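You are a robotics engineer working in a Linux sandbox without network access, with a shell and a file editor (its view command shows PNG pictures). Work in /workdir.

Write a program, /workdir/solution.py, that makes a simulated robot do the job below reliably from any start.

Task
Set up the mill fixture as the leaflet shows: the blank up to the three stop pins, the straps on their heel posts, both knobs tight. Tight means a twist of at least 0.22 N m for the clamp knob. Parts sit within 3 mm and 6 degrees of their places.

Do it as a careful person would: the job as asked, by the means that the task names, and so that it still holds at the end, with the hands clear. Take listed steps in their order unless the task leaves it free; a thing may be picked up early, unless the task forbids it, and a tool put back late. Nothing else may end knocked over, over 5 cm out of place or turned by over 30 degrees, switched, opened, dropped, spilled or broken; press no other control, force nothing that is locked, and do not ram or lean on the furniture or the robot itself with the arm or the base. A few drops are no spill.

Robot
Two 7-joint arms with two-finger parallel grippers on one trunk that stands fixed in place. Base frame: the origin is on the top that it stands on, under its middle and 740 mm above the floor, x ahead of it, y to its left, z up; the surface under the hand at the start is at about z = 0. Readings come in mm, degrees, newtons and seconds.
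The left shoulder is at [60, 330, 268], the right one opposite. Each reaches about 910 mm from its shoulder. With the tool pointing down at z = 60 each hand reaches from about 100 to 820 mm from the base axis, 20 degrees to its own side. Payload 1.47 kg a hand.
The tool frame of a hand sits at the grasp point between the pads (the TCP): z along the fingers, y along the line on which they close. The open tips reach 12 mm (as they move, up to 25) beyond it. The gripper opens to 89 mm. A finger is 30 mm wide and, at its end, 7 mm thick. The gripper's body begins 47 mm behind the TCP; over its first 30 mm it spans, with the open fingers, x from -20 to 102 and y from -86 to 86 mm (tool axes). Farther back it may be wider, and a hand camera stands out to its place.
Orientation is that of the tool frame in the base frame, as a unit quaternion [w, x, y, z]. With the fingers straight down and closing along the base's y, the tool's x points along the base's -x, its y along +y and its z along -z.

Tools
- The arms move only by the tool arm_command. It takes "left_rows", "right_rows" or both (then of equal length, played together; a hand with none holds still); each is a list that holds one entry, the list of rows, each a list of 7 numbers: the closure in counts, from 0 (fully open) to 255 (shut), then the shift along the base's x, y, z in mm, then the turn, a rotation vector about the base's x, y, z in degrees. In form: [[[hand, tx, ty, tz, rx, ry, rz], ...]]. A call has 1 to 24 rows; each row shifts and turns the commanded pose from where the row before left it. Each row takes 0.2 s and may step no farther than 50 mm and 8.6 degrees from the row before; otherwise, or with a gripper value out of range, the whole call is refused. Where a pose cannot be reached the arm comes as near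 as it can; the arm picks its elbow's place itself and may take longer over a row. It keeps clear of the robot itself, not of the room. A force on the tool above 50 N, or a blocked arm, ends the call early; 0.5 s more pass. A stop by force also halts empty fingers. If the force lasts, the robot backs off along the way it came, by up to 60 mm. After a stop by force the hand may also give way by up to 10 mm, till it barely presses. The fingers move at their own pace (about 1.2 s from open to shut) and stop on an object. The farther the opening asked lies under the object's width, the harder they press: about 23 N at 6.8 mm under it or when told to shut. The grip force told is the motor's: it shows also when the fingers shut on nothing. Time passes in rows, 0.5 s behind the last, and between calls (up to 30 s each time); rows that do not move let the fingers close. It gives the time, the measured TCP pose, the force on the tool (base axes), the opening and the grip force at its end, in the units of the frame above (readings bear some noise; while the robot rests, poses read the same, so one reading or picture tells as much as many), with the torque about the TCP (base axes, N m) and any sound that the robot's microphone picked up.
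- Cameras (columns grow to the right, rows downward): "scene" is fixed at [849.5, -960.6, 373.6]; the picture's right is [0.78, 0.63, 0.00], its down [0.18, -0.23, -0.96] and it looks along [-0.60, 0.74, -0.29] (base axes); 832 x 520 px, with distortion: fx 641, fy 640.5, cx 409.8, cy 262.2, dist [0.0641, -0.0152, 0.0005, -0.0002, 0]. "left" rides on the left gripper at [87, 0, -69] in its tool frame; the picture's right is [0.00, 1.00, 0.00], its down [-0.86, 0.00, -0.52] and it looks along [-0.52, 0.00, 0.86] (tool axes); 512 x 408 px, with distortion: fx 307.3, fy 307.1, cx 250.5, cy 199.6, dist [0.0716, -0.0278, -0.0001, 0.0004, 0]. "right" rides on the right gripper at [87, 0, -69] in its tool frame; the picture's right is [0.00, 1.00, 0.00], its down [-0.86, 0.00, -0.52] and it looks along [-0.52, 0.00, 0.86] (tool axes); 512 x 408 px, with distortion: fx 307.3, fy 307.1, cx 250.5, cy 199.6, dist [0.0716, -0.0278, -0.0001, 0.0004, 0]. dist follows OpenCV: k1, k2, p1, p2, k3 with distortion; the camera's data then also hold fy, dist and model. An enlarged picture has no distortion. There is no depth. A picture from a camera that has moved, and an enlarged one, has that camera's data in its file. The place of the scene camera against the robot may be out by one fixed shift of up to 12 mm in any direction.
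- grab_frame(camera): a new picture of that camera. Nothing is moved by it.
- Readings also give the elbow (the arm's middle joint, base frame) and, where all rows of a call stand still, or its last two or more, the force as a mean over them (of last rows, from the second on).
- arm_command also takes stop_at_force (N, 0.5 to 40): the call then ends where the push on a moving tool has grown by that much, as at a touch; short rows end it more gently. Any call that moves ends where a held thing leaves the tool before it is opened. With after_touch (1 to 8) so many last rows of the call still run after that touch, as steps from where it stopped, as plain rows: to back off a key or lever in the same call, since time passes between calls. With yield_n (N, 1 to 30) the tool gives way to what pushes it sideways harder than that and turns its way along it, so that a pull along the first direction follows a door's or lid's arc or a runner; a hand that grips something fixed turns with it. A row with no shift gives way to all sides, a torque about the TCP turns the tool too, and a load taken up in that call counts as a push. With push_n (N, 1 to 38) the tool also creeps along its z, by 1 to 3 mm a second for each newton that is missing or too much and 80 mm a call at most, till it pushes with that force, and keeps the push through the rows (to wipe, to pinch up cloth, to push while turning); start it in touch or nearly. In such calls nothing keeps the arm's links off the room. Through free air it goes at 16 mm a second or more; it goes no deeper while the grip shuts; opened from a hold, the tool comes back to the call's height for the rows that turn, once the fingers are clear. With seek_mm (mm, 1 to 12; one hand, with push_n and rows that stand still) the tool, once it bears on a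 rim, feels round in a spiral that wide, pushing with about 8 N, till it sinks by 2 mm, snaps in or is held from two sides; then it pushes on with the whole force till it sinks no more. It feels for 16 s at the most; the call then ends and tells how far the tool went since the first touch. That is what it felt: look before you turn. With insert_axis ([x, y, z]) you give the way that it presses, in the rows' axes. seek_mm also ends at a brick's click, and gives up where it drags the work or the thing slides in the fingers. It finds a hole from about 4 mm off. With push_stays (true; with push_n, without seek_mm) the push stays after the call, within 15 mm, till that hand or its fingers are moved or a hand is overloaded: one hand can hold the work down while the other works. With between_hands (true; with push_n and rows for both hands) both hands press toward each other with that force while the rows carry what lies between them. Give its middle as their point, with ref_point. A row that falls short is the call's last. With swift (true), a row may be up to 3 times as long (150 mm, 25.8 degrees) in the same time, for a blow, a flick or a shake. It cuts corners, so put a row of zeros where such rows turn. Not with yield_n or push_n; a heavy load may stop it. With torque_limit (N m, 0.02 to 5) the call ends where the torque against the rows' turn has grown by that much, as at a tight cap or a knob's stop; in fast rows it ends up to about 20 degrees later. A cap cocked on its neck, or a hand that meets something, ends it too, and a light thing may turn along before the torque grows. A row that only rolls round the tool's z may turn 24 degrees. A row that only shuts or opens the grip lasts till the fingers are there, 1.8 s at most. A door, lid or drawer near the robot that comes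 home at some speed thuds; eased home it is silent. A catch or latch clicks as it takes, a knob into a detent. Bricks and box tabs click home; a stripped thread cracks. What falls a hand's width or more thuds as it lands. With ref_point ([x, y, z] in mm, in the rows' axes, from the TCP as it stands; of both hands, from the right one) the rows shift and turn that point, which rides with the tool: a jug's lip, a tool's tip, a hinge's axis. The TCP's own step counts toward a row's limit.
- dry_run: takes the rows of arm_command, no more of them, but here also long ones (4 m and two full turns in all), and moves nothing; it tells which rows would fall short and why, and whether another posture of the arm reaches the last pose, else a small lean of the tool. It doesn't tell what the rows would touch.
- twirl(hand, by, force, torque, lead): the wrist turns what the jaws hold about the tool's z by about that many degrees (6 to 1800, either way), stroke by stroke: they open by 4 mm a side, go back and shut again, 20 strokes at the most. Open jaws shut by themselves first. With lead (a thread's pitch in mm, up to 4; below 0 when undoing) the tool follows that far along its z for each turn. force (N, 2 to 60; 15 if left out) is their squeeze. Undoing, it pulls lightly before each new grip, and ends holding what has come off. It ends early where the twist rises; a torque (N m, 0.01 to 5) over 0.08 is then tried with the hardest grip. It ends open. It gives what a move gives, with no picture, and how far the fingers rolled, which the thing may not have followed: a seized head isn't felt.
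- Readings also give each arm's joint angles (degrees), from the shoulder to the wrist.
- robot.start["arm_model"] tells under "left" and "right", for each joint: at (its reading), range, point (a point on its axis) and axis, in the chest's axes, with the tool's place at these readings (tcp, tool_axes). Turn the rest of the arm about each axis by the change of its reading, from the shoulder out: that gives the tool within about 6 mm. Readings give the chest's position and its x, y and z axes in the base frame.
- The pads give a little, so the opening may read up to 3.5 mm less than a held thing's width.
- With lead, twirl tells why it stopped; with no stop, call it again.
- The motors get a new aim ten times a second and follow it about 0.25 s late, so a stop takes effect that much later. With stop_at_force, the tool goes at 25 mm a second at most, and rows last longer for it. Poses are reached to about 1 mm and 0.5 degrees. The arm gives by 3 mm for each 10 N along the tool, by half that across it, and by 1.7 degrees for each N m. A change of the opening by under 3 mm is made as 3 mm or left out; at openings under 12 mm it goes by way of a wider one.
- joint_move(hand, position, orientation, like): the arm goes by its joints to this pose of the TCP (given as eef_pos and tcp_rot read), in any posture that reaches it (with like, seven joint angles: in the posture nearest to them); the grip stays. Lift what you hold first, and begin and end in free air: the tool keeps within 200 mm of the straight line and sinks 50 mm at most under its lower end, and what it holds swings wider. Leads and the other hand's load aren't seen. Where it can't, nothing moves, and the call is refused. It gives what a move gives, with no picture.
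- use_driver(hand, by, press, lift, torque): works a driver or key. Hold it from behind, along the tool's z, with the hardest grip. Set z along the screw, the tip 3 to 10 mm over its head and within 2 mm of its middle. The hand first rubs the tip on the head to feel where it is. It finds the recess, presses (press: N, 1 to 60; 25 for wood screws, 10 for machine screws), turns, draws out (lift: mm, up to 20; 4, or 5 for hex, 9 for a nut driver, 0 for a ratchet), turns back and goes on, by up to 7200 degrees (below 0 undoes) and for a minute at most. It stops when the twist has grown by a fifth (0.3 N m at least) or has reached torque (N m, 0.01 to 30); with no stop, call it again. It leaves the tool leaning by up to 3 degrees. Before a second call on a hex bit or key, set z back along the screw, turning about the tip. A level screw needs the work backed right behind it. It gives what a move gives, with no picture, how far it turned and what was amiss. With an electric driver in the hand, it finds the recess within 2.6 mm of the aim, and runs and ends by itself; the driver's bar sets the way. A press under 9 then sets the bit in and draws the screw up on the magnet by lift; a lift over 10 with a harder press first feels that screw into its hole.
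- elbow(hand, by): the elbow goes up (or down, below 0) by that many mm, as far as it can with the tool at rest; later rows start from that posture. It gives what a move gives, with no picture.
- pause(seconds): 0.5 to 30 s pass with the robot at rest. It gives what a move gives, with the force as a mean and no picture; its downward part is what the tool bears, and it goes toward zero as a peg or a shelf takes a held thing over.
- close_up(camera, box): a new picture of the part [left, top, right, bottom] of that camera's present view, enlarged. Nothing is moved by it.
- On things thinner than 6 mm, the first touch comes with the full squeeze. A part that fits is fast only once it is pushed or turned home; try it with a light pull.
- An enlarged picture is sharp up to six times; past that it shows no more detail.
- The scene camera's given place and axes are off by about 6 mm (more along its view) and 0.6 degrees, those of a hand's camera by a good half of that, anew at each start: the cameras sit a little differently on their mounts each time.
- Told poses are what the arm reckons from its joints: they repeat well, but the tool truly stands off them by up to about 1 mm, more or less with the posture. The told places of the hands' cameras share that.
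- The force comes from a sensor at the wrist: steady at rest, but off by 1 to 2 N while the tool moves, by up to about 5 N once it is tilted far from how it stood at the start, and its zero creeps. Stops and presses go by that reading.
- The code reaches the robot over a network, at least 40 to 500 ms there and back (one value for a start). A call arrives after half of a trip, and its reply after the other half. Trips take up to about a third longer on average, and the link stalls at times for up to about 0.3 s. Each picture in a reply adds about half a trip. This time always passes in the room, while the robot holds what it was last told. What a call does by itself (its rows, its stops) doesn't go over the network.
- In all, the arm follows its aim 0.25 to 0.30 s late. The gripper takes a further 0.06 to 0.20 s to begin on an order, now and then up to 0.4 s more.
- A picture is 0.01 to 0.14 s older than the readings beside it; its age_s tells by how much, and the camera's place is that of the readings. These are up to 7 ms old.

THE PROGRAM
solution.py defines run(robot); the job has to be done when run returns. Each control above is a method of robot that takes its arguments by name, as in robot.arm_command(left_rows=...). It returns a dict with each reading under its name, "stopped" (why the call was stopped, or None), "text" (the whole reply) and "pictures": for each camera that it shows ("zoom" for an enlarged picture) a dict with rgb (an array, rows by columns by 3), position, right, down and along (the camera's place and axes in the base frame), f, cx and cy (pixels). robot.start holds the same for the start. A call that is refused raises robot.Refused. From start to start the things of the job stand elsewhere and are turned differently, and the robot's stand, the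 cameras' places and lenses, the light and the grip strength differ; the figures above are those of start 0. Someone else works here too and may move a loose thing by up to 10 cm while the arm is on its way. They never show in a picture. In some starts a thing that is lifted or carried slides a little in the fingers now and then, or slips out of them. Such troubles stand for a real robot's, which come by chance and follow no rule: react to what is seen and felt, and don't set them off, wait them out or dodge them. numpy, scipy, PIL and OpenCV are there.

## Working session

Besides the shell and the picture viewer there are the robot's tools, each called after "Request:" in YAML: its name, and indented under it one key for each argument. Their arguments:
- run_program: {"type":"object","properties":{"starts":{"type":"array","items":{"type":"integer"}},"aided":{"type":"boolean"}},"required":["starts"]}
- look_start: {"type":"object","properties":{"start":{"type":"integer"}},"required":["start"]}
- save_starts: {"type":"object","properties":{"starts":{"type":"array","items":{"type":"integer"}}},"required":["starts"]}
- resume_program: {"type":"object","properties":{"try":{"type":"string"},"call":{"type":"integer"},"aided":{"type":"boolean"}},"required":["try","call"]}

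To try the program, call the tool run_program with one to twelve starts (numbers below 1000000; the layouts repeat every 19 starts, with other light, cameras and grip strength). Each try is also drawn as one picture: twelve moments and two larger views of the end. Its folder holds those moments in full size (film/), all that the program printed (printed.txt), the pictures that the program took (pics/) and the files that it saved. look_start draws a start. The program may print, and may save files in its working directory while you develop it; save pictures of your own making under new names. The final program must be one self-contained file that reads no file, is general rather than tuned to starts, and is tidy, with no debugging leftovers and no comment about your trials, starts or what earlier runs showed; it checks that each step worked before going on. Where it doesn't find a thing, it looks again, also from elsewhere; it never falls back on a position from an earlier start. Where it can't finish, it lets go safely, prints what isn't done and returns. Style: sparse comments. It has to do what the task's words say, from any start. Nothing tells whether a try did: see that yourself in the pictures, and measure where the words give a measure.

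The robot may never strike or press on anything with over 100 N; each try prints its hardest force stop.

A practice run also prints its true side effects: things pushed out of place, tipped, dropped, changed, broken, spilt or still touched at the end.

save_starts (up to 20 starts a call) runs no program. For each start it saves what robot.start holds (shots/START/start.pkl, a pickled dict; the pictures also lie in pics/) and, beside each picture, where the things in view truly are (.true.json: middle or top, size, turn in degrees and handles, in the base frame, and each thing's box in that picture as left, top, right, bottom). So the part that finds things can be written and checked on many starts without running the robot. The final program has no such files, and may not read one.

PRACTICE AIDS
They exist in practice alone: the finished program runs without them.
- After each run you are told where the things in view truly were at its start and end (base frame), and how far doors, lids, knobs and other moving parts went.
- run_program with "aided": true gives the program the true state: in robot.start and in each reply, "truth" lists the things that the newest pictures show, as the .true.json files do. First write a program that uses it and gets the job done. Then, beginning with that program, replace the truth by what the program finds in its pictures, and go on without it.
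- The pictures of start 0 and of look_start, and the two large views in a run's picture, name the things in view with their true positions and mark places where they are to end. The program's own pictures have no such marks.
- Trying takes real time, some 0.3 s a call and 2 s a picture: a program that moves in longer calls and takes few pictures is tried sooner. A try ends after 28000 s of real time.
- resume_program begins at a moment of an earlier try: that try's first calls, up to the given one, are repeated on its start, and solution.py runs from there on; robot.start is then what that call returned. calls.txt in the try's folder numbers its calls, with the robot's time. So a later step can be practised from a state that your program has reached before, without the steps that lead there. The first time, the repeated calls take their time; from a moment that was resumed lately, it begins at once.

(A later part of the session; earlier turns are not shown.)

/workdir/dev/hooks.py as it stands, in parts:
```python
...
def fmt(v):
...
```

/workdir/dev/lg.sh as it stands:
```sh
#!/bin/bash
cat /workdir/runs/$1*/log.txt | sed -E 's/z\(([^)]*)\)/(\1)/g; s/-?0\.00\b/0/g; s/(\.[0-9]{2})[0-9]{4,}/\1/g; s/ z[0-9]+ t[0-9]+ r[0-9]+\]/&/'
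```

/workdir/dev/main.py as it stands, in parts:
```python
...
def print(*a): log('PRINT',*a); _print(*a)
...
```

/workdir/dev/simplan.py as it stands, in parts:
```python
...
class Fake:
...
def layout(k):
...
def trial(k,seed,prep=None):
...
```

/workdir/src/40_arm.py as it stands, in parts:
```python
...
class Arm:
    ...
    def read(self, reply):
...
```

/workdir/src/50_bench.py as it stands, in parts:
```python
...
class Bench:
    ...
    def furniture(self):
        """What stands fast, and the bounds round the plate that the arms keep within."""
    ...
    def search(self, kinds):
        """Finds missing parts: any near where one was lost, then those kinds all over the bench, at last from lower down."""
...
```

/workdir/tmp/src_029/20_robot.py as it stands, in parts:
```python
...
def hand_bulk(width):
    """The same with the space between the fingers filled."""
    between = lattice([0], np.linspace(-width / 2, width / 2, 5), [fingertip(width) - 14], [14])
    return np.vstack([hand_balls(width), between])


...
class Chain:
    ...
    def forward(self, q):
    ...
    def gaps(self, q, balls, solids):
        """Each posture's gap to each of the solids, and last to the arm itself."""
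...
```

View /workdir/runs/030_start120/film.png

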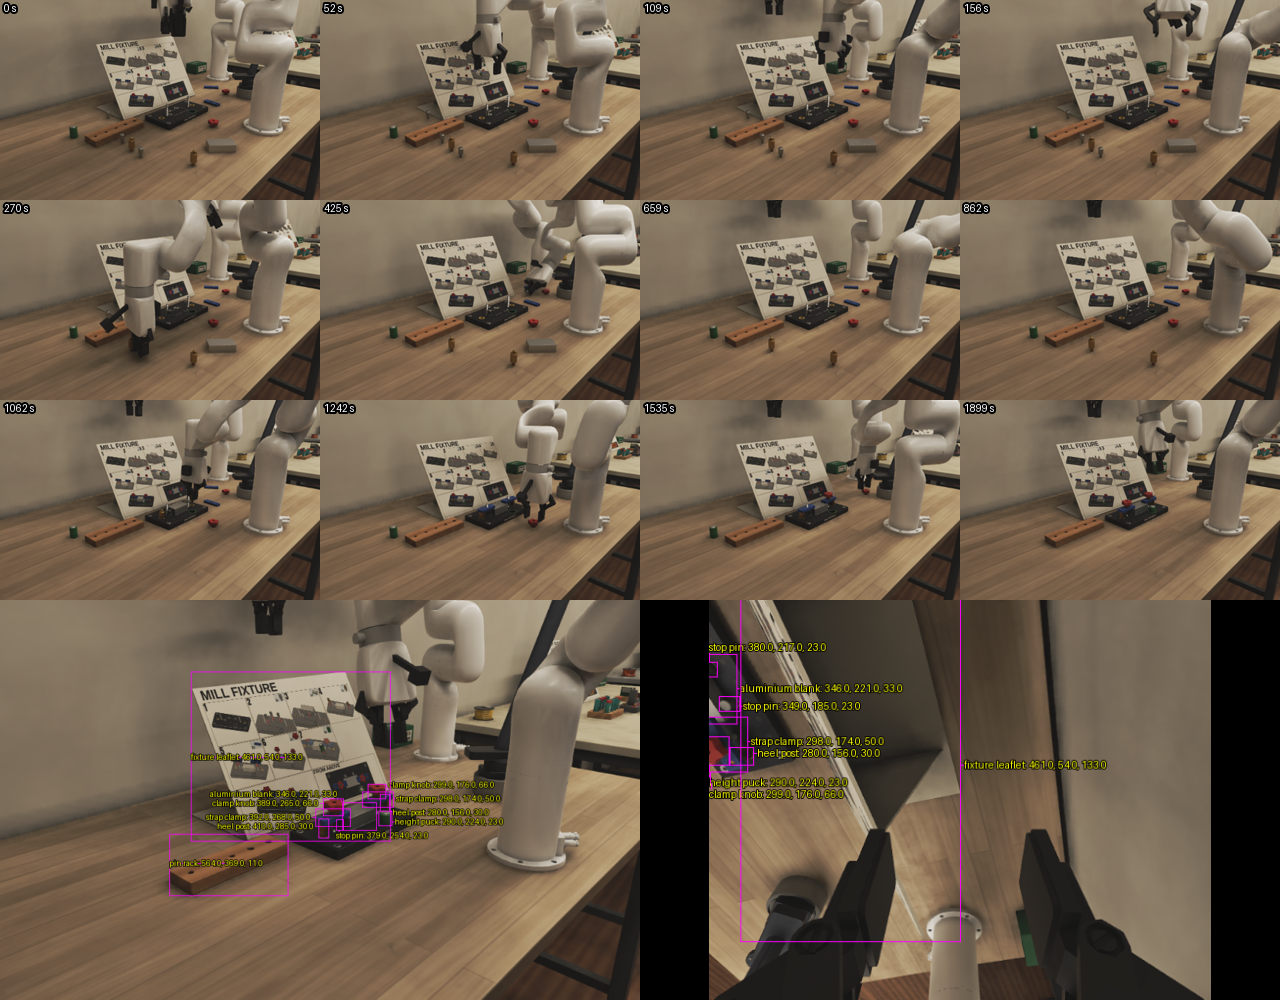

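```bash
cd /workdir; dev/lg.sh 030_start120 | sed -n 112,215p | cut -c1-230
```

```text
[266 z84 t509 r476]    regard <-0.4 1.1 40.2 y179.9 (0.02 -0.03 -1.00)> 0.47 <-0.3 -0.4 40.1 y179.9 (0.02 0.01 -1.00)> 0.65
[268 z85 t511 r478]    plate False <0.1 -0.0 -0.1 y0.0 (0 0 1.00)> 0.80
[268 z85 t511 r478] offset stop pin 3 <0.4 -0.0 0.2 y0.0 (-0.01 0.01 1.00)> 0.86
[268 z85 t511 r478] fill stop pin 3 -> True
[270 z85 t515 r480] search (blank) -> None
[277 z86 t529 r489]    locate 0.92
[277 z86 t529 r489] refit blank<241.7 476.4 -0.0 y2.2 (0 0 1.00)> moved 0.4 True
[279 z87 t534 r492]    locate 0.90
[279 z87 t534 r492] refit blank<241.5 476.6 -0.0 y2.2 (0 0 1.00)> moved 0.3 True
[289 z88 t551 r503] take st3<243.9 476.2 30.6 y-177.7 (-0.50 -0.02 -0.87)> st18<335.8 228.9 50.9 y-135.1 (-0.35 -0.35 -0.87)> -> None
[293 z89 t560 r512]    regard <-14.3 -0.2 27.5 y178.4 (0.55 0.04 -0.84)> 0.73 <-13.8 0.1 31.5 y-179.9 (0.48 0 -0.88)> 0.87
[293 z89 t560 r512] fill blank TROUBLE the blank has slid in the fingers
[293 z89 t560 r512] PRINT blank: the blank has slid in the fingers
[299 z89 t577 r533] REFUSED joint_move it found no way there; nothing moved [-336.   -8.  342.] [144. -11.   6. 123. 136. -13. -40.] from [[134, -25, 7, 121, 103, 33, -68], [30, 12, 0, 78, 0, 90, 0]]
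[305 z90 t586 r540]    regard <-14.3 0.5 31.1 y179.7 (0.49 -0.01 -0.87)> 0.65 <-12.8 -0.1 32.9 y-179.8 (0.42 0.01 -0.91)> 0.82
[309 z90 t598 r555]   posture left [109. -55.  10. 143.  14. -39. -12.] like [111. -55.  15. 141.  12. -40. -14.] from [112, -44, -13, 148, 65, -21, -19] other [30, 12, 0, 78, 0, 90, 0]
[309 z90 t598 r555]   stopped joint_move stopped (right hand): the arm was blocked
[315 z90 t615 r574] REFUSED joint_move it found no way there; nothing moved [ 167. -102.  269.] [  63.  -19.   -2.  141. -124.  -15.   31.] from [[38, -26, 4, 150, -79, 17, 4], [30, 12, 0, 78, 0, 90, 0]]
[322 z91 t624 r581]    regard <-13.4 0.0 32.3 y179.8 (0.48 0 -0.88)> 0.42 <-12.1 0.1 34.9 y-180.0 (0.14 0 -0.99)> 0.84
[326 z92 t630 r586]    regard <-12.4 0.0 35.2 y-179.9 (0.15 0.01 -0.99)> 0.83 <-12.4 0.0 35.3 y-179.9 (0.15 0 -0.99)> 0.83
[328 z92 t639 r593]   stopped arm_command stopped in row 8 (left hand): touch
[328 z92 t639 r593] press <-8.7 150.3 0.0 y46.0 (0 0 1.00)> 0 -> -0.54
[329 z92 t640 r593] set_down arr(24, 4, 4) -> None
[329 z92 t640 r593] put_aside -> None
[331 z92 t644 r595] search (blank) -> None
[344 z93 t673 r618]    locate 0.89
[344 z93 t673 r618] refit blank<-9.4 148.3 0.0 y45.8 (0 0 1.00)> moved 2.0 True
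[346 z94 t678 r622]    locate 0.81
[346 z94 t678 r622] refit blank<-9.4 148.7 -0.0 y45.8 (0 0 1.00)> moved 0.3 True
[356 z95 t695 r635] take st20<-10.2 149.1 29.4 y-134.0 (-0.18 -0.19 -0.97)> st21<335.3 228.5 49.6 y44.9 (0.18 0.18 -0.97)> -> None
[362 z96 t705 r647]    regard <-8.7 0.1 31.1 y180.0 (0.23 0 -0.97)> 0.85 <-8.9 0.1 31.4 y180.0 (0.23 0 -0.97)> 0.87
[364 z97 t710 r652]    regard <-8.7 -0.0 31.1 y-179.8 (0.23 0 -0.97)> 0.90 <-8.9 0.0 31.3 y-179.9 (0.23 0 -0.97)> 0.90
[365 z98 t710 r653]    plate False <0.4 -0.2 -0.8 y-0.1 (0 0 1.00)> 0.89
[370 z98 t719 r661]   stopped arm_command stopped in row 5 (right hand): touch
[370 z98 t719 r661] press <333.7 227.2 19.5 y-135.3 (0 0 1.00)> 19.45 -> 1.65
[371 z98 t730 r676]   text arm_command left_mean force: [0.67, -0.21, -0.48] | left_gripper_width: 49.5 | right_mean force: [-1.65, -0.07, 4.92] | right_gripper_width: 40.2 | the right tool went since the first touch: [0.7, -10.0,
[371 z98 t730 r676] feel -> None
[372 z98 t731 r678] press <333.7 227.2 19.5 y-135.3 (0 0 1.00)> 19.45 12 -> 0.65
[373 z99 t731 r679]    regard <-9.2 0.1 29.3 y-179.9 (0.28 0 -0.96)> 0.86 <-9.5 0.1 29.5 y-179.9 (0.28 0 -0.96)> 0.93
[380 z100 t744 r690]    plate False <-0.0 -0.1 0.2 y0.1 (0 0 1.00)> 0.85
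[382 z100 t751 r695]   stopped arm_command stopped in row 16 (right hand): touch
[383 z100 t752 r696] pushed <5.5 19.5 44.5 y-179.8 (0 0 -1.00)> [ 0.1 -5.6 -0.9]
[384 z100 t756 r701] drawn <-7.4 19.6 44.3 y-179.6 (0 0 -1.00)> [ 2.1 -5.1 -0.4]
[386 z101 t758 r704]    plate False <-0.4 0.1 0.0 y-0.0 (0 0 1.00)> 0.73
[386 z101 t758 r704] offset blank <2.4 0.4 0.0 y-0.2 (0 0 1.00)> 0.75
[391 z102 t765 r709]    plate False <0.4 0.3 0.7 y-0.0 (0 0 1.00)> 0.75
[391 z102 t765 r710] offset blank <2.4 0.3 0.0 y-0.2 (0 0 1.00)> 0.87
[394 z103 t772 r714]    plate False <-0.1 -0.2 -0.5 y0.0 (0 0 1.00)> 0.84
[394 z103 t772 r715] offset blank <2.3 0.5 0.0 y-0.0 (0 0 1.00)> 0.96
[394 z103 t772 r715] fill blank TROUBLE the blank is not up to the pins
[394 z103 t772 r715] PRINT blank: the blank is not up to the pins
[394 z103 t772 r715] search (blank) -> None
[398 z103 t783 r723]   posture left [-83.   1.  11. 111.  12.  79. -72.] like [-70.   1.  -3. 111.  13.  79. -72.] from [-107, 7, -5, 94, 7, 85, -37] other [32, 12, -2, 78, 1, 90, 0]
[402 z104 t789 r728]    locate 0.95
[402 z104 t789 r728] refit blank<343.5 218.5 20.3 y45.0 (0 0 1.00)> moved 0.5 True
[404 z105 t794 r732]    locate 0.94
[404 z105 t794 r732] refit blank<343.6 218.5 20.3 y44.9 (0 0 1.00)> moved 0.1 True
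[414 z106 t810 r747] take st12<343.7 218.0 56.9 y-135.4 (-0.36 -0.35 -0.87)> st3<333.8 227.3 56.4 y-135.2 (-0.35 -0.35 -0.87)> -> None
[419 z107 t818 r758]    regard <-19.3 1.0 33.7 y179.6 (0.55 -0.03 -0.84)> 0.34 <-21.0 0.2 38.9 y179.9 (0.43 0 -0.90)> 0.87
[419 z107 t818 r758] fill blank TROUBLE the blank has slid in the fingers
[419 z107 t818 r758] PRINT blank: the blank has slid in the fingers
[421 z107 t824 r766] REFUSED joint_move it found no way there; nothing moved [152. 228. 815.] [ 92. -71.   3. 109. 134. -26. -57.] from [[69, -34, 6, 125, 136, -38, -53], [32, 12, -2, 78, 1, 90, 0]]
[423 z107 t828 r771]   posture left [147. -63.  15. 114.  78. -71. -34.] like [ 92. -71.   3. 109. 134. -26. -57.] from [81, -53, 5, 116, 134, -32, -55] other [32, 12, -2, 78, 1, 90, 0]
[429 z108 t836 r780]    regard <-20.9 0.1 38.9 y-179.7 (0.43 0 -0.90)> 0.81 <-21.1 0.0 39.0 y-179.8 (0.43 0 -0.90)> 0.82
[431 z108 t845 r787]   stopped arm_command stopped in row 8 (left hand): touch
[431 z108 t845 r787] press <-9.1 150.6 0.0 y151.0 (0 0 1.00)> 0 -> 0.53
[432 z108 t846 r788] set_down arr(24, 4, 4) -> None
[432 z108 t846 r788] put_aside -> None
[434 z108 t849 r790] search (blank) -> None
[450 z109 t886 r818]    locate 0.79
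[450 z109 t886 r818] refit blank<-9.4 150.3 0.0 y-29.3 (0 0 1.00)> moved 0.6 True
[452 z110 t891 r822]    locate 0.77
[452 z110 t891 r822] refit blank<-9.7 150.2 0.0 y-29.4 (0 0 1.00)> moved 0.3 True
[462 z111 t908 r835] take st40<-8.7 150.3 26.4 y150.9 (-0.01 0 -1.00)> st37<333.8 227.3 46.2 y-135.2 (0 0 -1.00)> -> None
[467 z112 t916 r844]    regard <-0.4 0.1 27.0 y-179.9 (0.02 0 -1.00)> 0.85 <-0.6 0.1 27.2 y-179.9 (0.02 0 -1.00)> 0.84
[469 z113 t920 r849]    regard <-0.3 0.1 26.9 y-180.0 (0.02 0 -1.00)> 0.90 <-0.4 0.2 26.9 y-180.0 (0.02 -0.01 -1.00)> 0.89
[470 z114 t920 r850]    plate False <-0.2 -0.2 -0.1 y0.1 (0 0 1.00)> 0.83
[475 z114 t929 r857] press <333.8 227.5 19.8 y44.9 (0 0 1.00)> 19.76 -> -0.10
[482 z115 t940 r864]    plate False <0.1 -0.0 -0.5 y-0.1 (0 0 1.00)> 0.88
[484 z115 t947 r870]   stopped arm_command stopped in row 16 (right hand): touch
[485 z115 t948 r871] pushed <5.0 19.8 45.2 y0.2 (0 0 -1.00)> [ 1.3 -5.1 -0.2]
[486 z115 t952 r875] drawn <-7.1 19.6 45.3 y0.2 (0 0 -1.00)> [ 1.5 -4.4  0.3]
[488 z116 t954 r878]    plate False <-0.0 0.0 0.6 y0.0 (0 0 1.00)> 0.82
[488 z116 t954 r878] offset blank <-0.7 0.6 0.0 y-0.0 (0 0 1.00)> 0.86
[488 z116 t954 r878] fill blank -> True
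[490 z116 t958 r881] search (post) -> None
[497 z117 t974 r893]    locate 0.88
[497 z117 t974 r893] refit post<504.5 482.3 0.0 y-165.0 (0 0 1.00)> moved 0.1 True
[499 z118 t979 r896]    locate 0.84
[499 z118 t979 r896] refit post<504.7 482.4 0.0 y-165.0 (0 0 1.00)> moved 0.2 True
[509 z119 t996 r910] take st0<504.4 482.3 42.0 y15.0 (0 0 -1.00)> st16<409.2 284.5 48.8 y44.8 (0 0 -1.00)> -> None
[512 z120 t999 r915]    regard <0.1 0.3 41.4 y-179.6 (0 0 -1.00)> 0.55 <-1.4 0.1 43.8 y-179.6 (-0.03 0 -1.00)> 0.60
[514 z121 t1004 r920]    regard <0.1 0.3 41.5 y-179.6 (0 0 -1.00)> 0.64 <-1.0 0.1 43.4 y-179.6 (-0.03 0 -1.00)> 0.61
[515 z122 t1004 r922]    plate False <-0.5 0.1 -0.1 y0.4 (0 0 1.00)> 0.89
[520 z122 t1016 r932]   stopped arm_command stopped in row 16 (left hand): touch
[520 z122 t1016 r932] press <409.1 285.2 6.8 y-134.8 (0 0 1.00)> 19.78 -> 0.43
[522 z123 t1017 r934]    plate False <0.0 0.0 -0.0 y-0.0 (0 0 1.00)> 0.78
[522 z123 t1017 r934] offset heel post 1 <-0.2 0.0 0.3 y0.0 (-0.01 0 1.00)> 0.74
[522 z123 t1017 r934] fill heel post 1 -> True
[524 z123 t1021 r937] search (post) -> None
[528 z124 t1029 r945]    locate 0.86
[528 z124 t1029 r945] refit post<334.8 558.9 0.0 y-135.0 (0 0 1.00)> moved 0.3 True
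[530 z125 t1035 r948]    locate 0.81
[530 z125 t1035 r948] refit post<335.0 558.9 0.0 y-135.0 (0 0 1.00)> moved 0.2 True
```

```bash
cd /workdir; dev/lg.sh 030_start112 | sed -n 178,232p | cut -c1-230; echo; dev/lg.sh 030_start106 | sed -n 150,200p | cut -c1-230
```

```text
[429 z121 t679 r619] fill strap 1 -> True
[431 z121 t682 r620] search (strap) -> None
[435 z122 t689 r629]    locate 0.94
[435 z122 t689 r629] refit strap<148.3 -270.3 0.0 y42.6 (0 0 1.00)> moved 2.1 True
[437 z123 t694 r633]    locate 0.73
[437 z123 t694 r633] refit strap<148.4 -270.5 -0.0 y42.6 (0 0 1.00)> moved 0.2 True
[447 z124 t706 r644] take st42<147.3 -269.8 31.5 y41.9 (-0.37 -0.33 -0.87)> st8<226.2 31.8 76.1 y-135.0 (0.35 0.35 -0.87)> -> None
[451 z125 t712 r652]    regard <15.4 0.6 26.6 y2.1 (-0.49 0 -0.87)> 0.20 <17.0 0.7 22.4 y0.7 (-0.79 0 -0.61)> 0.37
[451 z125 t712 r652] fill strap 2 TROUBLE the strap has slid in the fingers
[451 z125 t712 r652] PRINT strap 2: the strap has slid in the fingers
[454 z126 t716 r658]    regard <17.3 0.3 22.7 y-0.5 (-0.80 0 -0.60)> 0.26 <18.6 0.2 24.2 y-0.1 (-0.95 0 -0.30)> 0.62
[454 z126 t716 r658] set_down arr(24, 4, 4) TROUBLE the strap cannot be brought to its place
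[454 z126 t716 r658] put_aside TROUBLE the strap cannot be brought to its place
[454 z126 t716 r658] PRINT the strap cannot be brought to its place
[459 z127 t722 r667]    regard <18.8 0.2 24.2 y-0.2 (-0.95 -0.01 -0.30)> 0.77 <18.9 0.2 24.0 y-0.2 (-0.95 -0.01 -0.30)> 0.77
[461 z127 t730 r676]   stopped arm_command stopped in row 8 (left hand): touch
[461 z127 t730 r676] press <365.1 -7.3 23.9 y30.7 (-0.58 -0.34 0.74)> 0 -> -1.05
[462 z127 t731 r677] set_down arr(24, 4, 4) -> None
[462 z127 t731 r677] put_aside -> None
[465 z128 t734 r680]    plate False <0.6 -0.5 0.4 y-0.2 (0 0 1.00)> 0.76
[465 z128 t734 r680] offset blank <-0.4 0.6 0.0 y0.0 (0 0 1.00)> 0.88
[465 z128 t734 r680] fill blank -> True
[465 z128 t734 r680] search (strap) -> None
[474 z129 t756 r701]    locate 0.34
[474 z129 t756 r701] refit strap<365.3 -6.8 23.9 y30.5 (-0.59 -0.34 0.74)> moved 0.0 False
[474 z129 t756 r701] take st3<357.9 -11.1 43.5 y-149.8 (0.22 0.13 -0.97)> st3<368.2 -9.3 31.0 y179.9 (-0.46 0 -0.89)> TROUBLE the strap is no longer there
[474 z129 t756 r701] fill strap 2 TROUBLE the strap is no longer there
[474 z129 t756 r701] PRINT strap 2: the strap is no longer there
[475 z130 t756 r702]    plate False <-3.1 -0.1 0.2 y-0.7 (0 0 1.00)> 0.61
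[475 z130 t756 r702] offset blank <0.8 0.9 0.0 y-0.0 (0 0 1.00)> 0.86
[475 z130 t756 r702] fill blank -> True
[482 z132 t769 r713] identify View strap [352.3 -14.8   4.7] 30.50 -> (<364.4 -7.1 0.0 y30.0 (0 0 1.00)>, 0.92)
[482 z132 t769 r713] search (strap) -> None
[488 z133 t780 r722]    locate 0.82
[488 z133 t780 r722] refit strap<365.9 -8.0 0.0 y29.2 (0 0 1.00)> moved 1.7 True
[490 z134 t785 r726]    locate 0.88
[490 z134 t785 r726] refit strap<366.0 -7.9 0.0 y29.2 (0 0 1.00)> moved 0.1 True
[500 z135 t797 r739] take st15<364.4 -7.1 27.4 y30.0 (0 0 -1.00)> st9<227.9 35.8 72.5 y-135.9 (0 0 -1.00)> -> None
[503 z136 t803 r748]    regard <-0.1 0.4 27.1 y0.7 (0 0 -1.00)> 0.80 <-0.0 0.4 27.1 y0.7 (0 0 -1.00)> 0.81
[505 z137 t805 r753]    regard <-0.1 0.4 27.1 y0.6 (0 0 -1.00)> 0.86 <-0.0 0.4 27.1 y0.6 (0 0 -1.00)> 0.86
[506 z138 t805 r753]    plate False <2.9 1.7 -0.3 y-0.0 (0 0 1.00)> 0.91
[511 z138 t816 r768]   stopped arm_command stopped in row 23 (right hand): touch
[511 z138 t816 r768] press <227.0 32.6 44.8 y-135.9 (0 0 1.00)> 19.79 -> 0.58
[513 z139 t817 r771]    plate False <0.0 0.2 0.0 y-0.1 (0 0 1.00)> 0.83
[513 z139 t817 r771] offset strap 2 <-0.3 0.2 0.7 y-0.3 (0.01 0 1.00)> 0.87
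[513 z139 t817 r771] fill strap 2 -> True
[516 z140 t820 r773]    plate False <-0.4 -0.4 -0.0 y0.2 (0 0 1.00)> 0.84
[516 z140 t820 r773] offset blank <0.2 0.7 0.0 y-0.2 (0 0 1.00)> 0.83
[516 z140 t820 r773] fill blank -> True
[516 z140 t820 r773] search (knob) -> None
[521 z140 t832 r783]   posture right [ 65.   2.  15. 131.  -1.  47.  17.] like [ 81.   2.  -0. 131.   0.  47.  17.] from [63, -5, 2, 140, 1, 45, -160] other [-117, 12, -3, 78, 1, 90, -1]
[523 z141 t834 r785]    locate 0.71
[523 z141 t834 r785] refit knob<132.5 104.3 0.0 y-116.8 (0 0 1.00)> moved 1.6 True
[525 z142 t838 r788]    locate 0.70
[525 z142 t838 r788] refit knob<132.2 104.3 0.0 y-116.7 (0 0 1.00)> moved 0.3 True

[345 z109 t558 r531]    plate False <0.2 -0.1 -0.4 y-0.0 (0 0 1.00)> 0.86
[345 z109 t558 r531] offset strap 1 <0.4 -0.1 0.2 y0.6 (0.01 0 1.00)> 0.83
[345 z109 t558 r531] fill strap 1 -> True
[347 z109 t561 r533] search (strap) -> None
[354 z110 t577 r546]    locate 0.81
[354 z110 t577 r546] refit strap<50.7 -54.2 0.0 y50.7 (0 0 1.00)> moved 2.2 True
[356 z111 t584 r550]    locate 0.64
[356 z111 t584 r550] refit strap<50.9 -54.9 0.0 y50.7 (0 0 1.00)> moved 0.7 True
[366 z112 t598 r559] take st35<51.0 -54.1 25.4 y-40.1 (-0.38 0.32 -0.87)> st22<229.1 30.4 69.4 y135.6 (0.36 -0.35 -0.87)> -> None
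[369 z112 t602 r562] REFUSED joint_move it found no way there; nothing moved [230.  30. 129.] [ 74.  -9.   7. 149. 136. -23.  75.] from [[65, -4, 5, 137, 99, 8, 67], [30, 12, 0, 78, 0, 90, 0]]
[373 z113 t606 r566]    regard <15.3 -0.3 21.0 y-90.7 (-0.48 -0.01 -0.88)> 0.65 <19.5 -0.3 24.0 y-90.0 (-0.79 0 -0.61)> 0.81
[373 z113 t606 r566] fill strap 2 TROUBLE the strap has slid in the fingers
[373 z113 t606 r566] PRINT strap 2: the strap has slid in the fingers
[375 z113 t610 r570] REFUSED joint_move it found no way there; nothing moved [ 197. -143.  218.] [ 74. -10.   5. 143.  95.   8.  61.] from [[74, -9, 7, 149, 135, -23, 77], [59, 12, 1, 78, 0, 90, 0]]
[383 z114 t621 r578]    regard <19.7 -0.3 24.1 y-88.7 (-0.75 0.01 -0.66)> 0.72 <20.4 -0.2 25.0 y-90.3 (-0.80 0 -0.60)> 0.82
[385 z114 t629 r583] press <134.7 -101.0 4.6 y16.2 (-0.10 0.39 0.92)> 0 -> -3.00
[386 z114 t630 r584] set_down arr(24, 4, 4) -> None
[386 z114 t630 r584] put_aside -> None
[389 z115 t633 r586]    plate False <-1.5 -1.3 2.0 y-0.2 (0 0 1.00)> 0.74
[389 z115 t633 r587] offset blank <-2.5 -0.2 0.0 y1.3 (0 0 1.00)> 0.83
[393 z116 t639 r590]    plate False <0.4 0.8 -1.1 y0.2 (0 0 1.00)> 0.80
[393 z116 t639 r591] offset blank <-0.6 0.5 0.0 y0.1 (0 0 1.00)> 0.89
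[394 z116 t644 r593]   posture left [ 46.  -0.  12. 118. -10.  89. 161.] like [ 59.  -0.  -1. 118. -10.  89. 161.] from [50, -14, 1, 134, 0, 59, -9] other [30, 12, 0, 78, 0, 90, 0]
[396 z117 t645 r594]    plate False <-0.1 0.3 0.5 y-0.1 (0 0 1.00)> 0.84
[396 z117 t645 r595] offset blank <-0.5 0.3 0.0 y-0.0 (0 0 1.00)> 0.92
[396 z117 t645 r595] fill blank -> True
[396 z117 t645 r595] search (strap) -> None
[403 z118 t666 r614]    locate 0.40
[403 z118 t666 r614] refit strap<134.8 -101.1 4.6 y16.3 (-0.10 0.39 0.92)> moved 0.0 False
[403 z118 t666 r614] take st21<136.2 -105.8 28.5 y-73.7 (0.07 -0.25 -0.97)> st8<218.4 42.9 65.3 y135.4 (0.10 -0.11 -0.99)> TROUBLE the strap is no longer there
[403 z118 t666 r614] fill strap 2 TROUBLE the strap is no longer there
[403 z118 t666 r614] PRINT strap 2: the strap is no longer there
[404 z119 t666 r615]    plate False <0.1 -2.6 -1.5 y0.0 (0 0 1.00)> 0.71
[404 z119 t666 r616] offset blank <5.7 -9.5 0.0 y15.0 (0 0 1.00)> 0.40
[407 z120 t671 r619]    plate False <0.6 2.2 0.3 y-0.0 (0 0 1.00)> 0.68
[407 z120 t671 r619] offset blank <-0.4 0.7 0.0 y0.0 (0 0 1.00)> 0.92
[407 z120 t671 r619] fill blank -> True
[411 z122 t681 r628] identify View strap [143.3 -94.7   4.7] 30.50 -> (<132.4 -97.4 0.0 y16.2 (0 0 1.00)>, 0.78)
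[411 z122 t681 r628] search (strap) -> None
[423 z123 t706 r647]    locate 0.84
[423 z123 t706 r647] refit strap<133.9 -97.1 0.0 y16.2 (0 0 1.00)> moved 1.5 True
[425 z124 t712 r652]    locate 0.78
[425 z124 t712 r652] refit strap<134.3 -97.3 0.0 y16.3 (0 0 1.00)> moved 0.5 True
[435 z125 t726 r664] take st17<132.4 -97.4 27.4 y16.2 (0 0 -1.00)> st24<227.5 32.7 71.6 y-134.4 (0 0 -1.00)> -> None
[438 z126 t731 r673]    regard <-0.0 -0.0 27.4 y-0.4 (0.01 0.01 -1.00)> 0.81 <0.2 -0.0 27.2 y-0.4 (0 0.01 -1.00)> 0.80
[440 z127 t734 r677]    regard <-0.0 -0.0 27.5 y-0.4 (0.01 0.01 -1.00)> 0.85 <0.2 -0.0 27.2 y-0.4 (0 0.01 -1.00)> 0.85
[441 z128 t734 r679]    plate False <-0.0 0.3 0.7 y-0.1 (0 0 1.00)> 0.91
[446 z128 t745 r693]   stopped arm_command stopped in row 23 (left hand): touch
[446 z128 t745 r693] press <227.6 32.6 44.9 y-134.6 (0 0 1.00)> 19.86 -> 0.43
[448 z129 t746 r695]    plate False <0.0 -0.2 -0.1 y0.0 (0 0 1.00)> 0.81
[448 z129 t746 r695] offset strap 2 <0.2 0.7 0.5 y0.1 (0.01 0 1.00)> 0.88
```

```bash
cd /workdir; sed -n 293,326p runs/030_start120/calls.txt | cut -c1-330; cat > tmp/q1.py <<'EOF'
import sys; sys.argv=sys.argv[:1]
exec(open('/workdir/dev/simplan.py').read())
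r=Fake(120); job=r.job=Job(r); b=r.bench=job.bench; b.plate,b.leaflet,b.parts=layout(120)
L,R=b.arms; R.joints=np.array([30,12,0,78,0,90,0.])
sol=b.furniture()[:-3]+R.solids+[TABLE]
for q in np.linspace([112,-44,-13,148,65,-21,-19],[109,-55,10,143,14,-39,-12],6):
    g=L.chain.gaps(q[None],hand_bulk(40),sol)[0]; _b.print(q.round(),fmt(L.chain.forward(q)[0][0]),g.round())
EOF
cd tmp; python3 q1.py
```

```text
293 560.7 s close_up
294 570.0 s joint_move
295 571.6 s joint_move
296 573.2 s joint_move
297 575.2 s joint_move
298 577.3 s joint_move
299 579.1 s joint_move
300 580.8 s joint_move
301 583.1 s joint_move
302 584.3 s joint_move
303 585.6 s pause
304 585.9 s close_up
305 592.9 s joint_move
306 594.6 s joint_move
307 596.2 s joint_move
308 598.5 s joint_move
309 600.5 s joint_move
310 602.4 s joint_move
311 604.4 s joint_move
312 612.5 s joint_move
313 614.6 s joint_move
314 616.6 s joint_move
315 618.0 s joint_move
316 619.8 s joint_move
317 621.3 s joint_move
318 622.7 s joint_move
319 624.0 s pause
320 624.2 s close_up
321 627.8 s joint_move
322 629.0 s joint_move
323 630.3 s pause
324 630.7 s close_up
325 636.2 s arm_command
326 639.0 s arm_command
[112. -44. -13. 148.  65. -21. -19.] <150.1 -101.9 493.1 y-1.0 z(0.09 -0.99 -0.14)> [317. 300. 288. 137. 250. 307. 315. 155. 895. 616. 329. 228. 446. 225. 140. 122.  71. 159. 116. 186. 183. 221. 213. 225. 218.  74.]
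[111. -46.  -8. 147.  55. -25. -18.] <122.9 -87.4 563.4 y6.2 z(0.08 -1.00 0.02)> [317. 300. 288. 138. 317. 378. 341. 139. 892. 607. 397. 282. 514. 278. 179. 135.  89. 170. 110. 207. 220. 263. 273. 285. 218.  74.]
[111. -48.  -4. 146.  45. -28. -16.] <85.9 -60.8 631.8 y19.9 z(0.04 -0.98 0.20)> [317. 300. 288. 129. 393. 444. 386. 149. 890. 600. 468. 351. 582. 343. 238. 168. 128. 205. 137. 244. 271. 319. 315. 330. 218.  74.]
[110. -51.   1. 145.  34. -32. -15.] <39.9 -21.3 693.9 y40.5 z(-0.04 -0.93 0.37)> [317. 300. 288. 106. 408. 444. 448. 188. 887. 595. 517. 424. 617. 398. 311. 233. 204. 269. 204. 303. 320. 365. 377. 391. 218.  74.]
[110. -53.   5. 144.  24. -35. -13.] <-13.7 30.9 745.3 y61.8 z(-0.14 -0.84 0.53)> [317. 300. 288.  87. 408. 444. 519. 259. 884. 595. 543. 479. 617. 443. 368. 318. 293. 353. 287. 376. 387. 428. 451. 435. 218.  74.]
[109. -55.  10. 143.  14. -39. -12.] <-72.6 94.0 781.7 y76.5 z(-0.26 -0.72 0.65)> [317. 300. 288.  79. 408. 444. 597. 337. 881. 598. 544. 507. 617. 469. 409. 404. 376. 437. 372. 461. 460. 483. 480. 461. 218.  75.]
```

```bash
cd /workdir/tmp; cat > wild.py <<'EOF'
import sys; _a=sys.argv; sys.argv=sys.argv[:1]
exec(open('/workdir/dev/simplan.py').read())
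_jm=Fake.joint_move
def jm(s,hand,like,**k):
    T=s.ch[hand].forward(np.linspace(s.q[hand],like,8))[0]; tilt=np.degrees(np.arccos(-T[:,2,2])).max()
    held=bool(s.job.transfer and s.job.transfer.held and s.job.transfer.arm.side==hand)
    s.stat=getattr(s,'stat',[])+[(tilt,held,T[:,2,3].max(),like[4])]
    return _jm(s,hand,like,**k)
Fake.joint_move=jm
for seed in eval(_a[2]):
  for k in eval(_a[1]):
    job=trial(k,seed); st=np.array(job.bench.arms[0].robot.stat)
    _b.print('    moves',len(st),'tilt>60',(st[:,0]>60).sum(),'>75',(st[:,0]>75).sum(),'>90',(st[:,0]>90).sum(),'held>60',((st[:,0]>60)*st[:,1]).sum(),'max tilt %.0f z %.0f'%(st[:,0].max(),st[:,2].max()),'flipped',(abs(st[:,3])>60).sum(),flush=True)
EOF
(timeout 570 python3 wild.py "range(0,10)" "[0]" > w1.txt 2>&1 &) ; timeout 570 python3 wild.py "range(10,19)" "[0]" > w2.txt 2>&1; sleep 5; cat w1.txt w2.txt
```

```text
/workdir/tmp/wild.py:5: RuntimeWarning: invalid value encountered in arccos
  T=s.ch[hand].forward(np.linspace(s.q[hand],like,8))[0]; tilt=np.degrees(np.arccos(-T[:,2,2])).max()
0 0 t51 swing 2051 (5, 'joint', 6) 
    moves 61 tilt>60 0 >75 0 >90 0 held>60 0.0 max tilt nan z 417 flipped 6
1 0 t38 swing 1734 (7, 'line', 2) 
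    moves 55 tilt>60 0 >75 0 >90 0 held>60 0.0 max tilt nan z 374 flipped 0
2 0 t31 swing 1503 (10, 'line', 2) 
    moves 45 tilt>60 0 >75 0 >90 0 held>60 0.0 max tilt nan z 385 flipped 0
3 0 t47 swing 1858 (21, 'joint', 4) pin:aside282; pin:aside130
    moves 57 tilt>60 1 >75 0 >90 0 held>60 1.0 max tilt nan z 389 flipped 1
4 0 t38 swing 1739 (4, 'line', 2) 
    moves 49 tilt>60 0 >75 0 >90 0 held>60 0.0 max tilt nan z 384 flipped 0
5 0 t42 swing 1199 (21, 'line', 4) 
    moves 37 tilt>60 0 >75 0 >90 0 held>60 0.0 max tilt nan z 416 flipped 0
6 0 t36 swing 2096 (5, 'line', 2) 
    moves 64 tilt>60 0 >75 0 >90 0 held>60 0.0 max tilt nan z 387 flipped 0
7 0 t63 swing 2598 (20, 'joint', 4) pin:aside223; pin:aside121; post:aside96
    moves 82 tilt>60 1 >75 0 >90 0 held>60 1.0 max tilt nan z 390 flipped 4
8 0 t40 swing 1585 (21, 'line', 10) knob:110
    moves 46 tilt>60 0 >75 0 >90 0 held>60 0.0 max tilt nan z 389 flipped 0
9 0 t43 swing 1626 (10, 'line', 2) 
    moves 52 tilt>60 0 >75 0 >90 0 held>60 0.0 max tilt nan z 374 flipped 0
/workdir/tmp/wild.py:5: RuntimeWarning: invalid value encountered in arccos
  T=s.ch[hand].forward(np.linspace(s.q[hand],like,8))[0]; tilt=np.degrees(np.arccos(-T[:,2,2])).max()
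10 0 t55 swing 2616 (7, 'line', 2) 
    moves 74 tilt>60 0 >75 0 >90 0 held>60 0.0 max tilt nan z 416 flipped 0
11 0 t52 swing 1788 (2, 'line', 2) strap:164
    moves 52 tilt>60 0 >75 0 >90 0 held>60 0.0 max tilt nan z 385 flipped 4
12 0 t60 swing 1828 (19, 'joint', 7) 
    moves 57 tilt>60 0 >75 0 >90 0 held>60 0.0 max tilt nan z 398 flipped 0
13 0 t82 swing 2598 (4, 'line', 10) strap:134
    moves 75 tilt>60 4 >75 0 >90 0 held>60 2.0 max tilt nan z 431 flipped 5
14 0 t103 swing 2799 (2, 'line', 3) blank:103; the arm found no way to the blank; blank:125; blank:152
    moves 81 tilt>60 0 >75 0 >90 0 held>60 0.0 max tilt nan z 500 flipped 5
15 0 t75 swing 2748 (7, 'line', 10) 
    moves 80 tilt>60 0 >75 0 >90 0 held>60 0.0 max tilt nan z 565 flipped 6
16 0 t31 swing 1355 (30, 'line', 10) 
    moves 42 tilt>60 0 >75 0 >90 0 held>60 0.0 max tilt nan z 374 flipped 0
17 0 t41 swing 2823 (10, 'joint', 13) strap:116
    moves 81 tilt>60 0 >75 0 >90 0 held>60 0.0 max tilt nan z 417 flipped 0
18 0 t33 swing 1171 (35, 'joint', 7) 
    moves 41 tilt>60 0 >75 0 >90 0 held>60 0.0 max tilt nan z 375 flipped 0
```

```bash
cd /workdir; grep -l "blocked" runs/*/log.txt; grep -h "blocked" runs/0[23]*/log.txt | cut -c1-200; echo; grep -c REFUSED runs/029*/log.txt runs/030*/log.txt; grep -h "posture" runs/029*/log.txt runs/030*/log.txt | awk '{print}' | python3 -c "
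import sys,re,numpy as np
for l in sys.stdin:
    m=re.search(r'posture (\w+) \[(.*?)\] like \[(.*?)\] from \[(.*?)\]',l)
    a,b=[np.array([float(x) for x in m.group(i).split()]) for i in (2,3)]
    if np.abs(a-b).max()>25: print(m.group(1),a.astype(int),b.astype(int),m.group(4))
"
```

```text
runs/018_start5/log.txt
runs/019_start11/log.txt
runs/030_start120/log.txt
[309 z90 t598 r555]   stopped joint_move stopped (right hand): the arm was blocked

runs/029_start105/log.txt:1
runs/029_start106/log.txt:0
runs/029_start107/log.txt:0
runs/029_start108/log.txt:1
runs/029_start109/log.txt:1
runs/029_start110/log.txt:1
runs/029_start111/log.txt:0
runs/029_start112/log.txt:0
runs/029_start113/log.txt:0
runs/029_start117/log.txt:0
runs/029_start120/log.txt:0
runs/029_start121/log.txt:0
runs/030_start106/log.txt:2
runs/030_start107/log.txt:0
runs/030_start112/log.txt:0
runs/030_start120/log.txt:3
left [-24  -1 -24 113   0  67  26] [-50   0   2 113   1  67  26] 0, -7, 2, 131, 1, 56, 38
left [-48   2 -26  98   1  80   0] [-73   2   0  98   0  80   0] -25, -8, 0, 118, 0, 70, 1
left [-48   2 -26  98   1  80   0] [-73   2   0  98   0  80   0] -26, -8, 0, 119, 0, 70, 1
left [-24   0 -24 112   0  68  26] [-50   0   2 112   0  68  26] 0, -6, 1, 130, 1, 57, 39
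left [ -4  -6  -1 137   1  49 -28] [ 19 -18   0 150   1  49 -71] -13, 4, -11, 127, 1, 49, 5
left [147 -63  15 114  78 -71 -34] [ 92 -71   3 109 134 -26 -57] 81, -53, 5, 116, 134, -32, -55
left [-78   2 -27  99   1  80  19] [-105    2    1   99    0   79   19] -58, -9, 0, 120, 0, 69, 39
```

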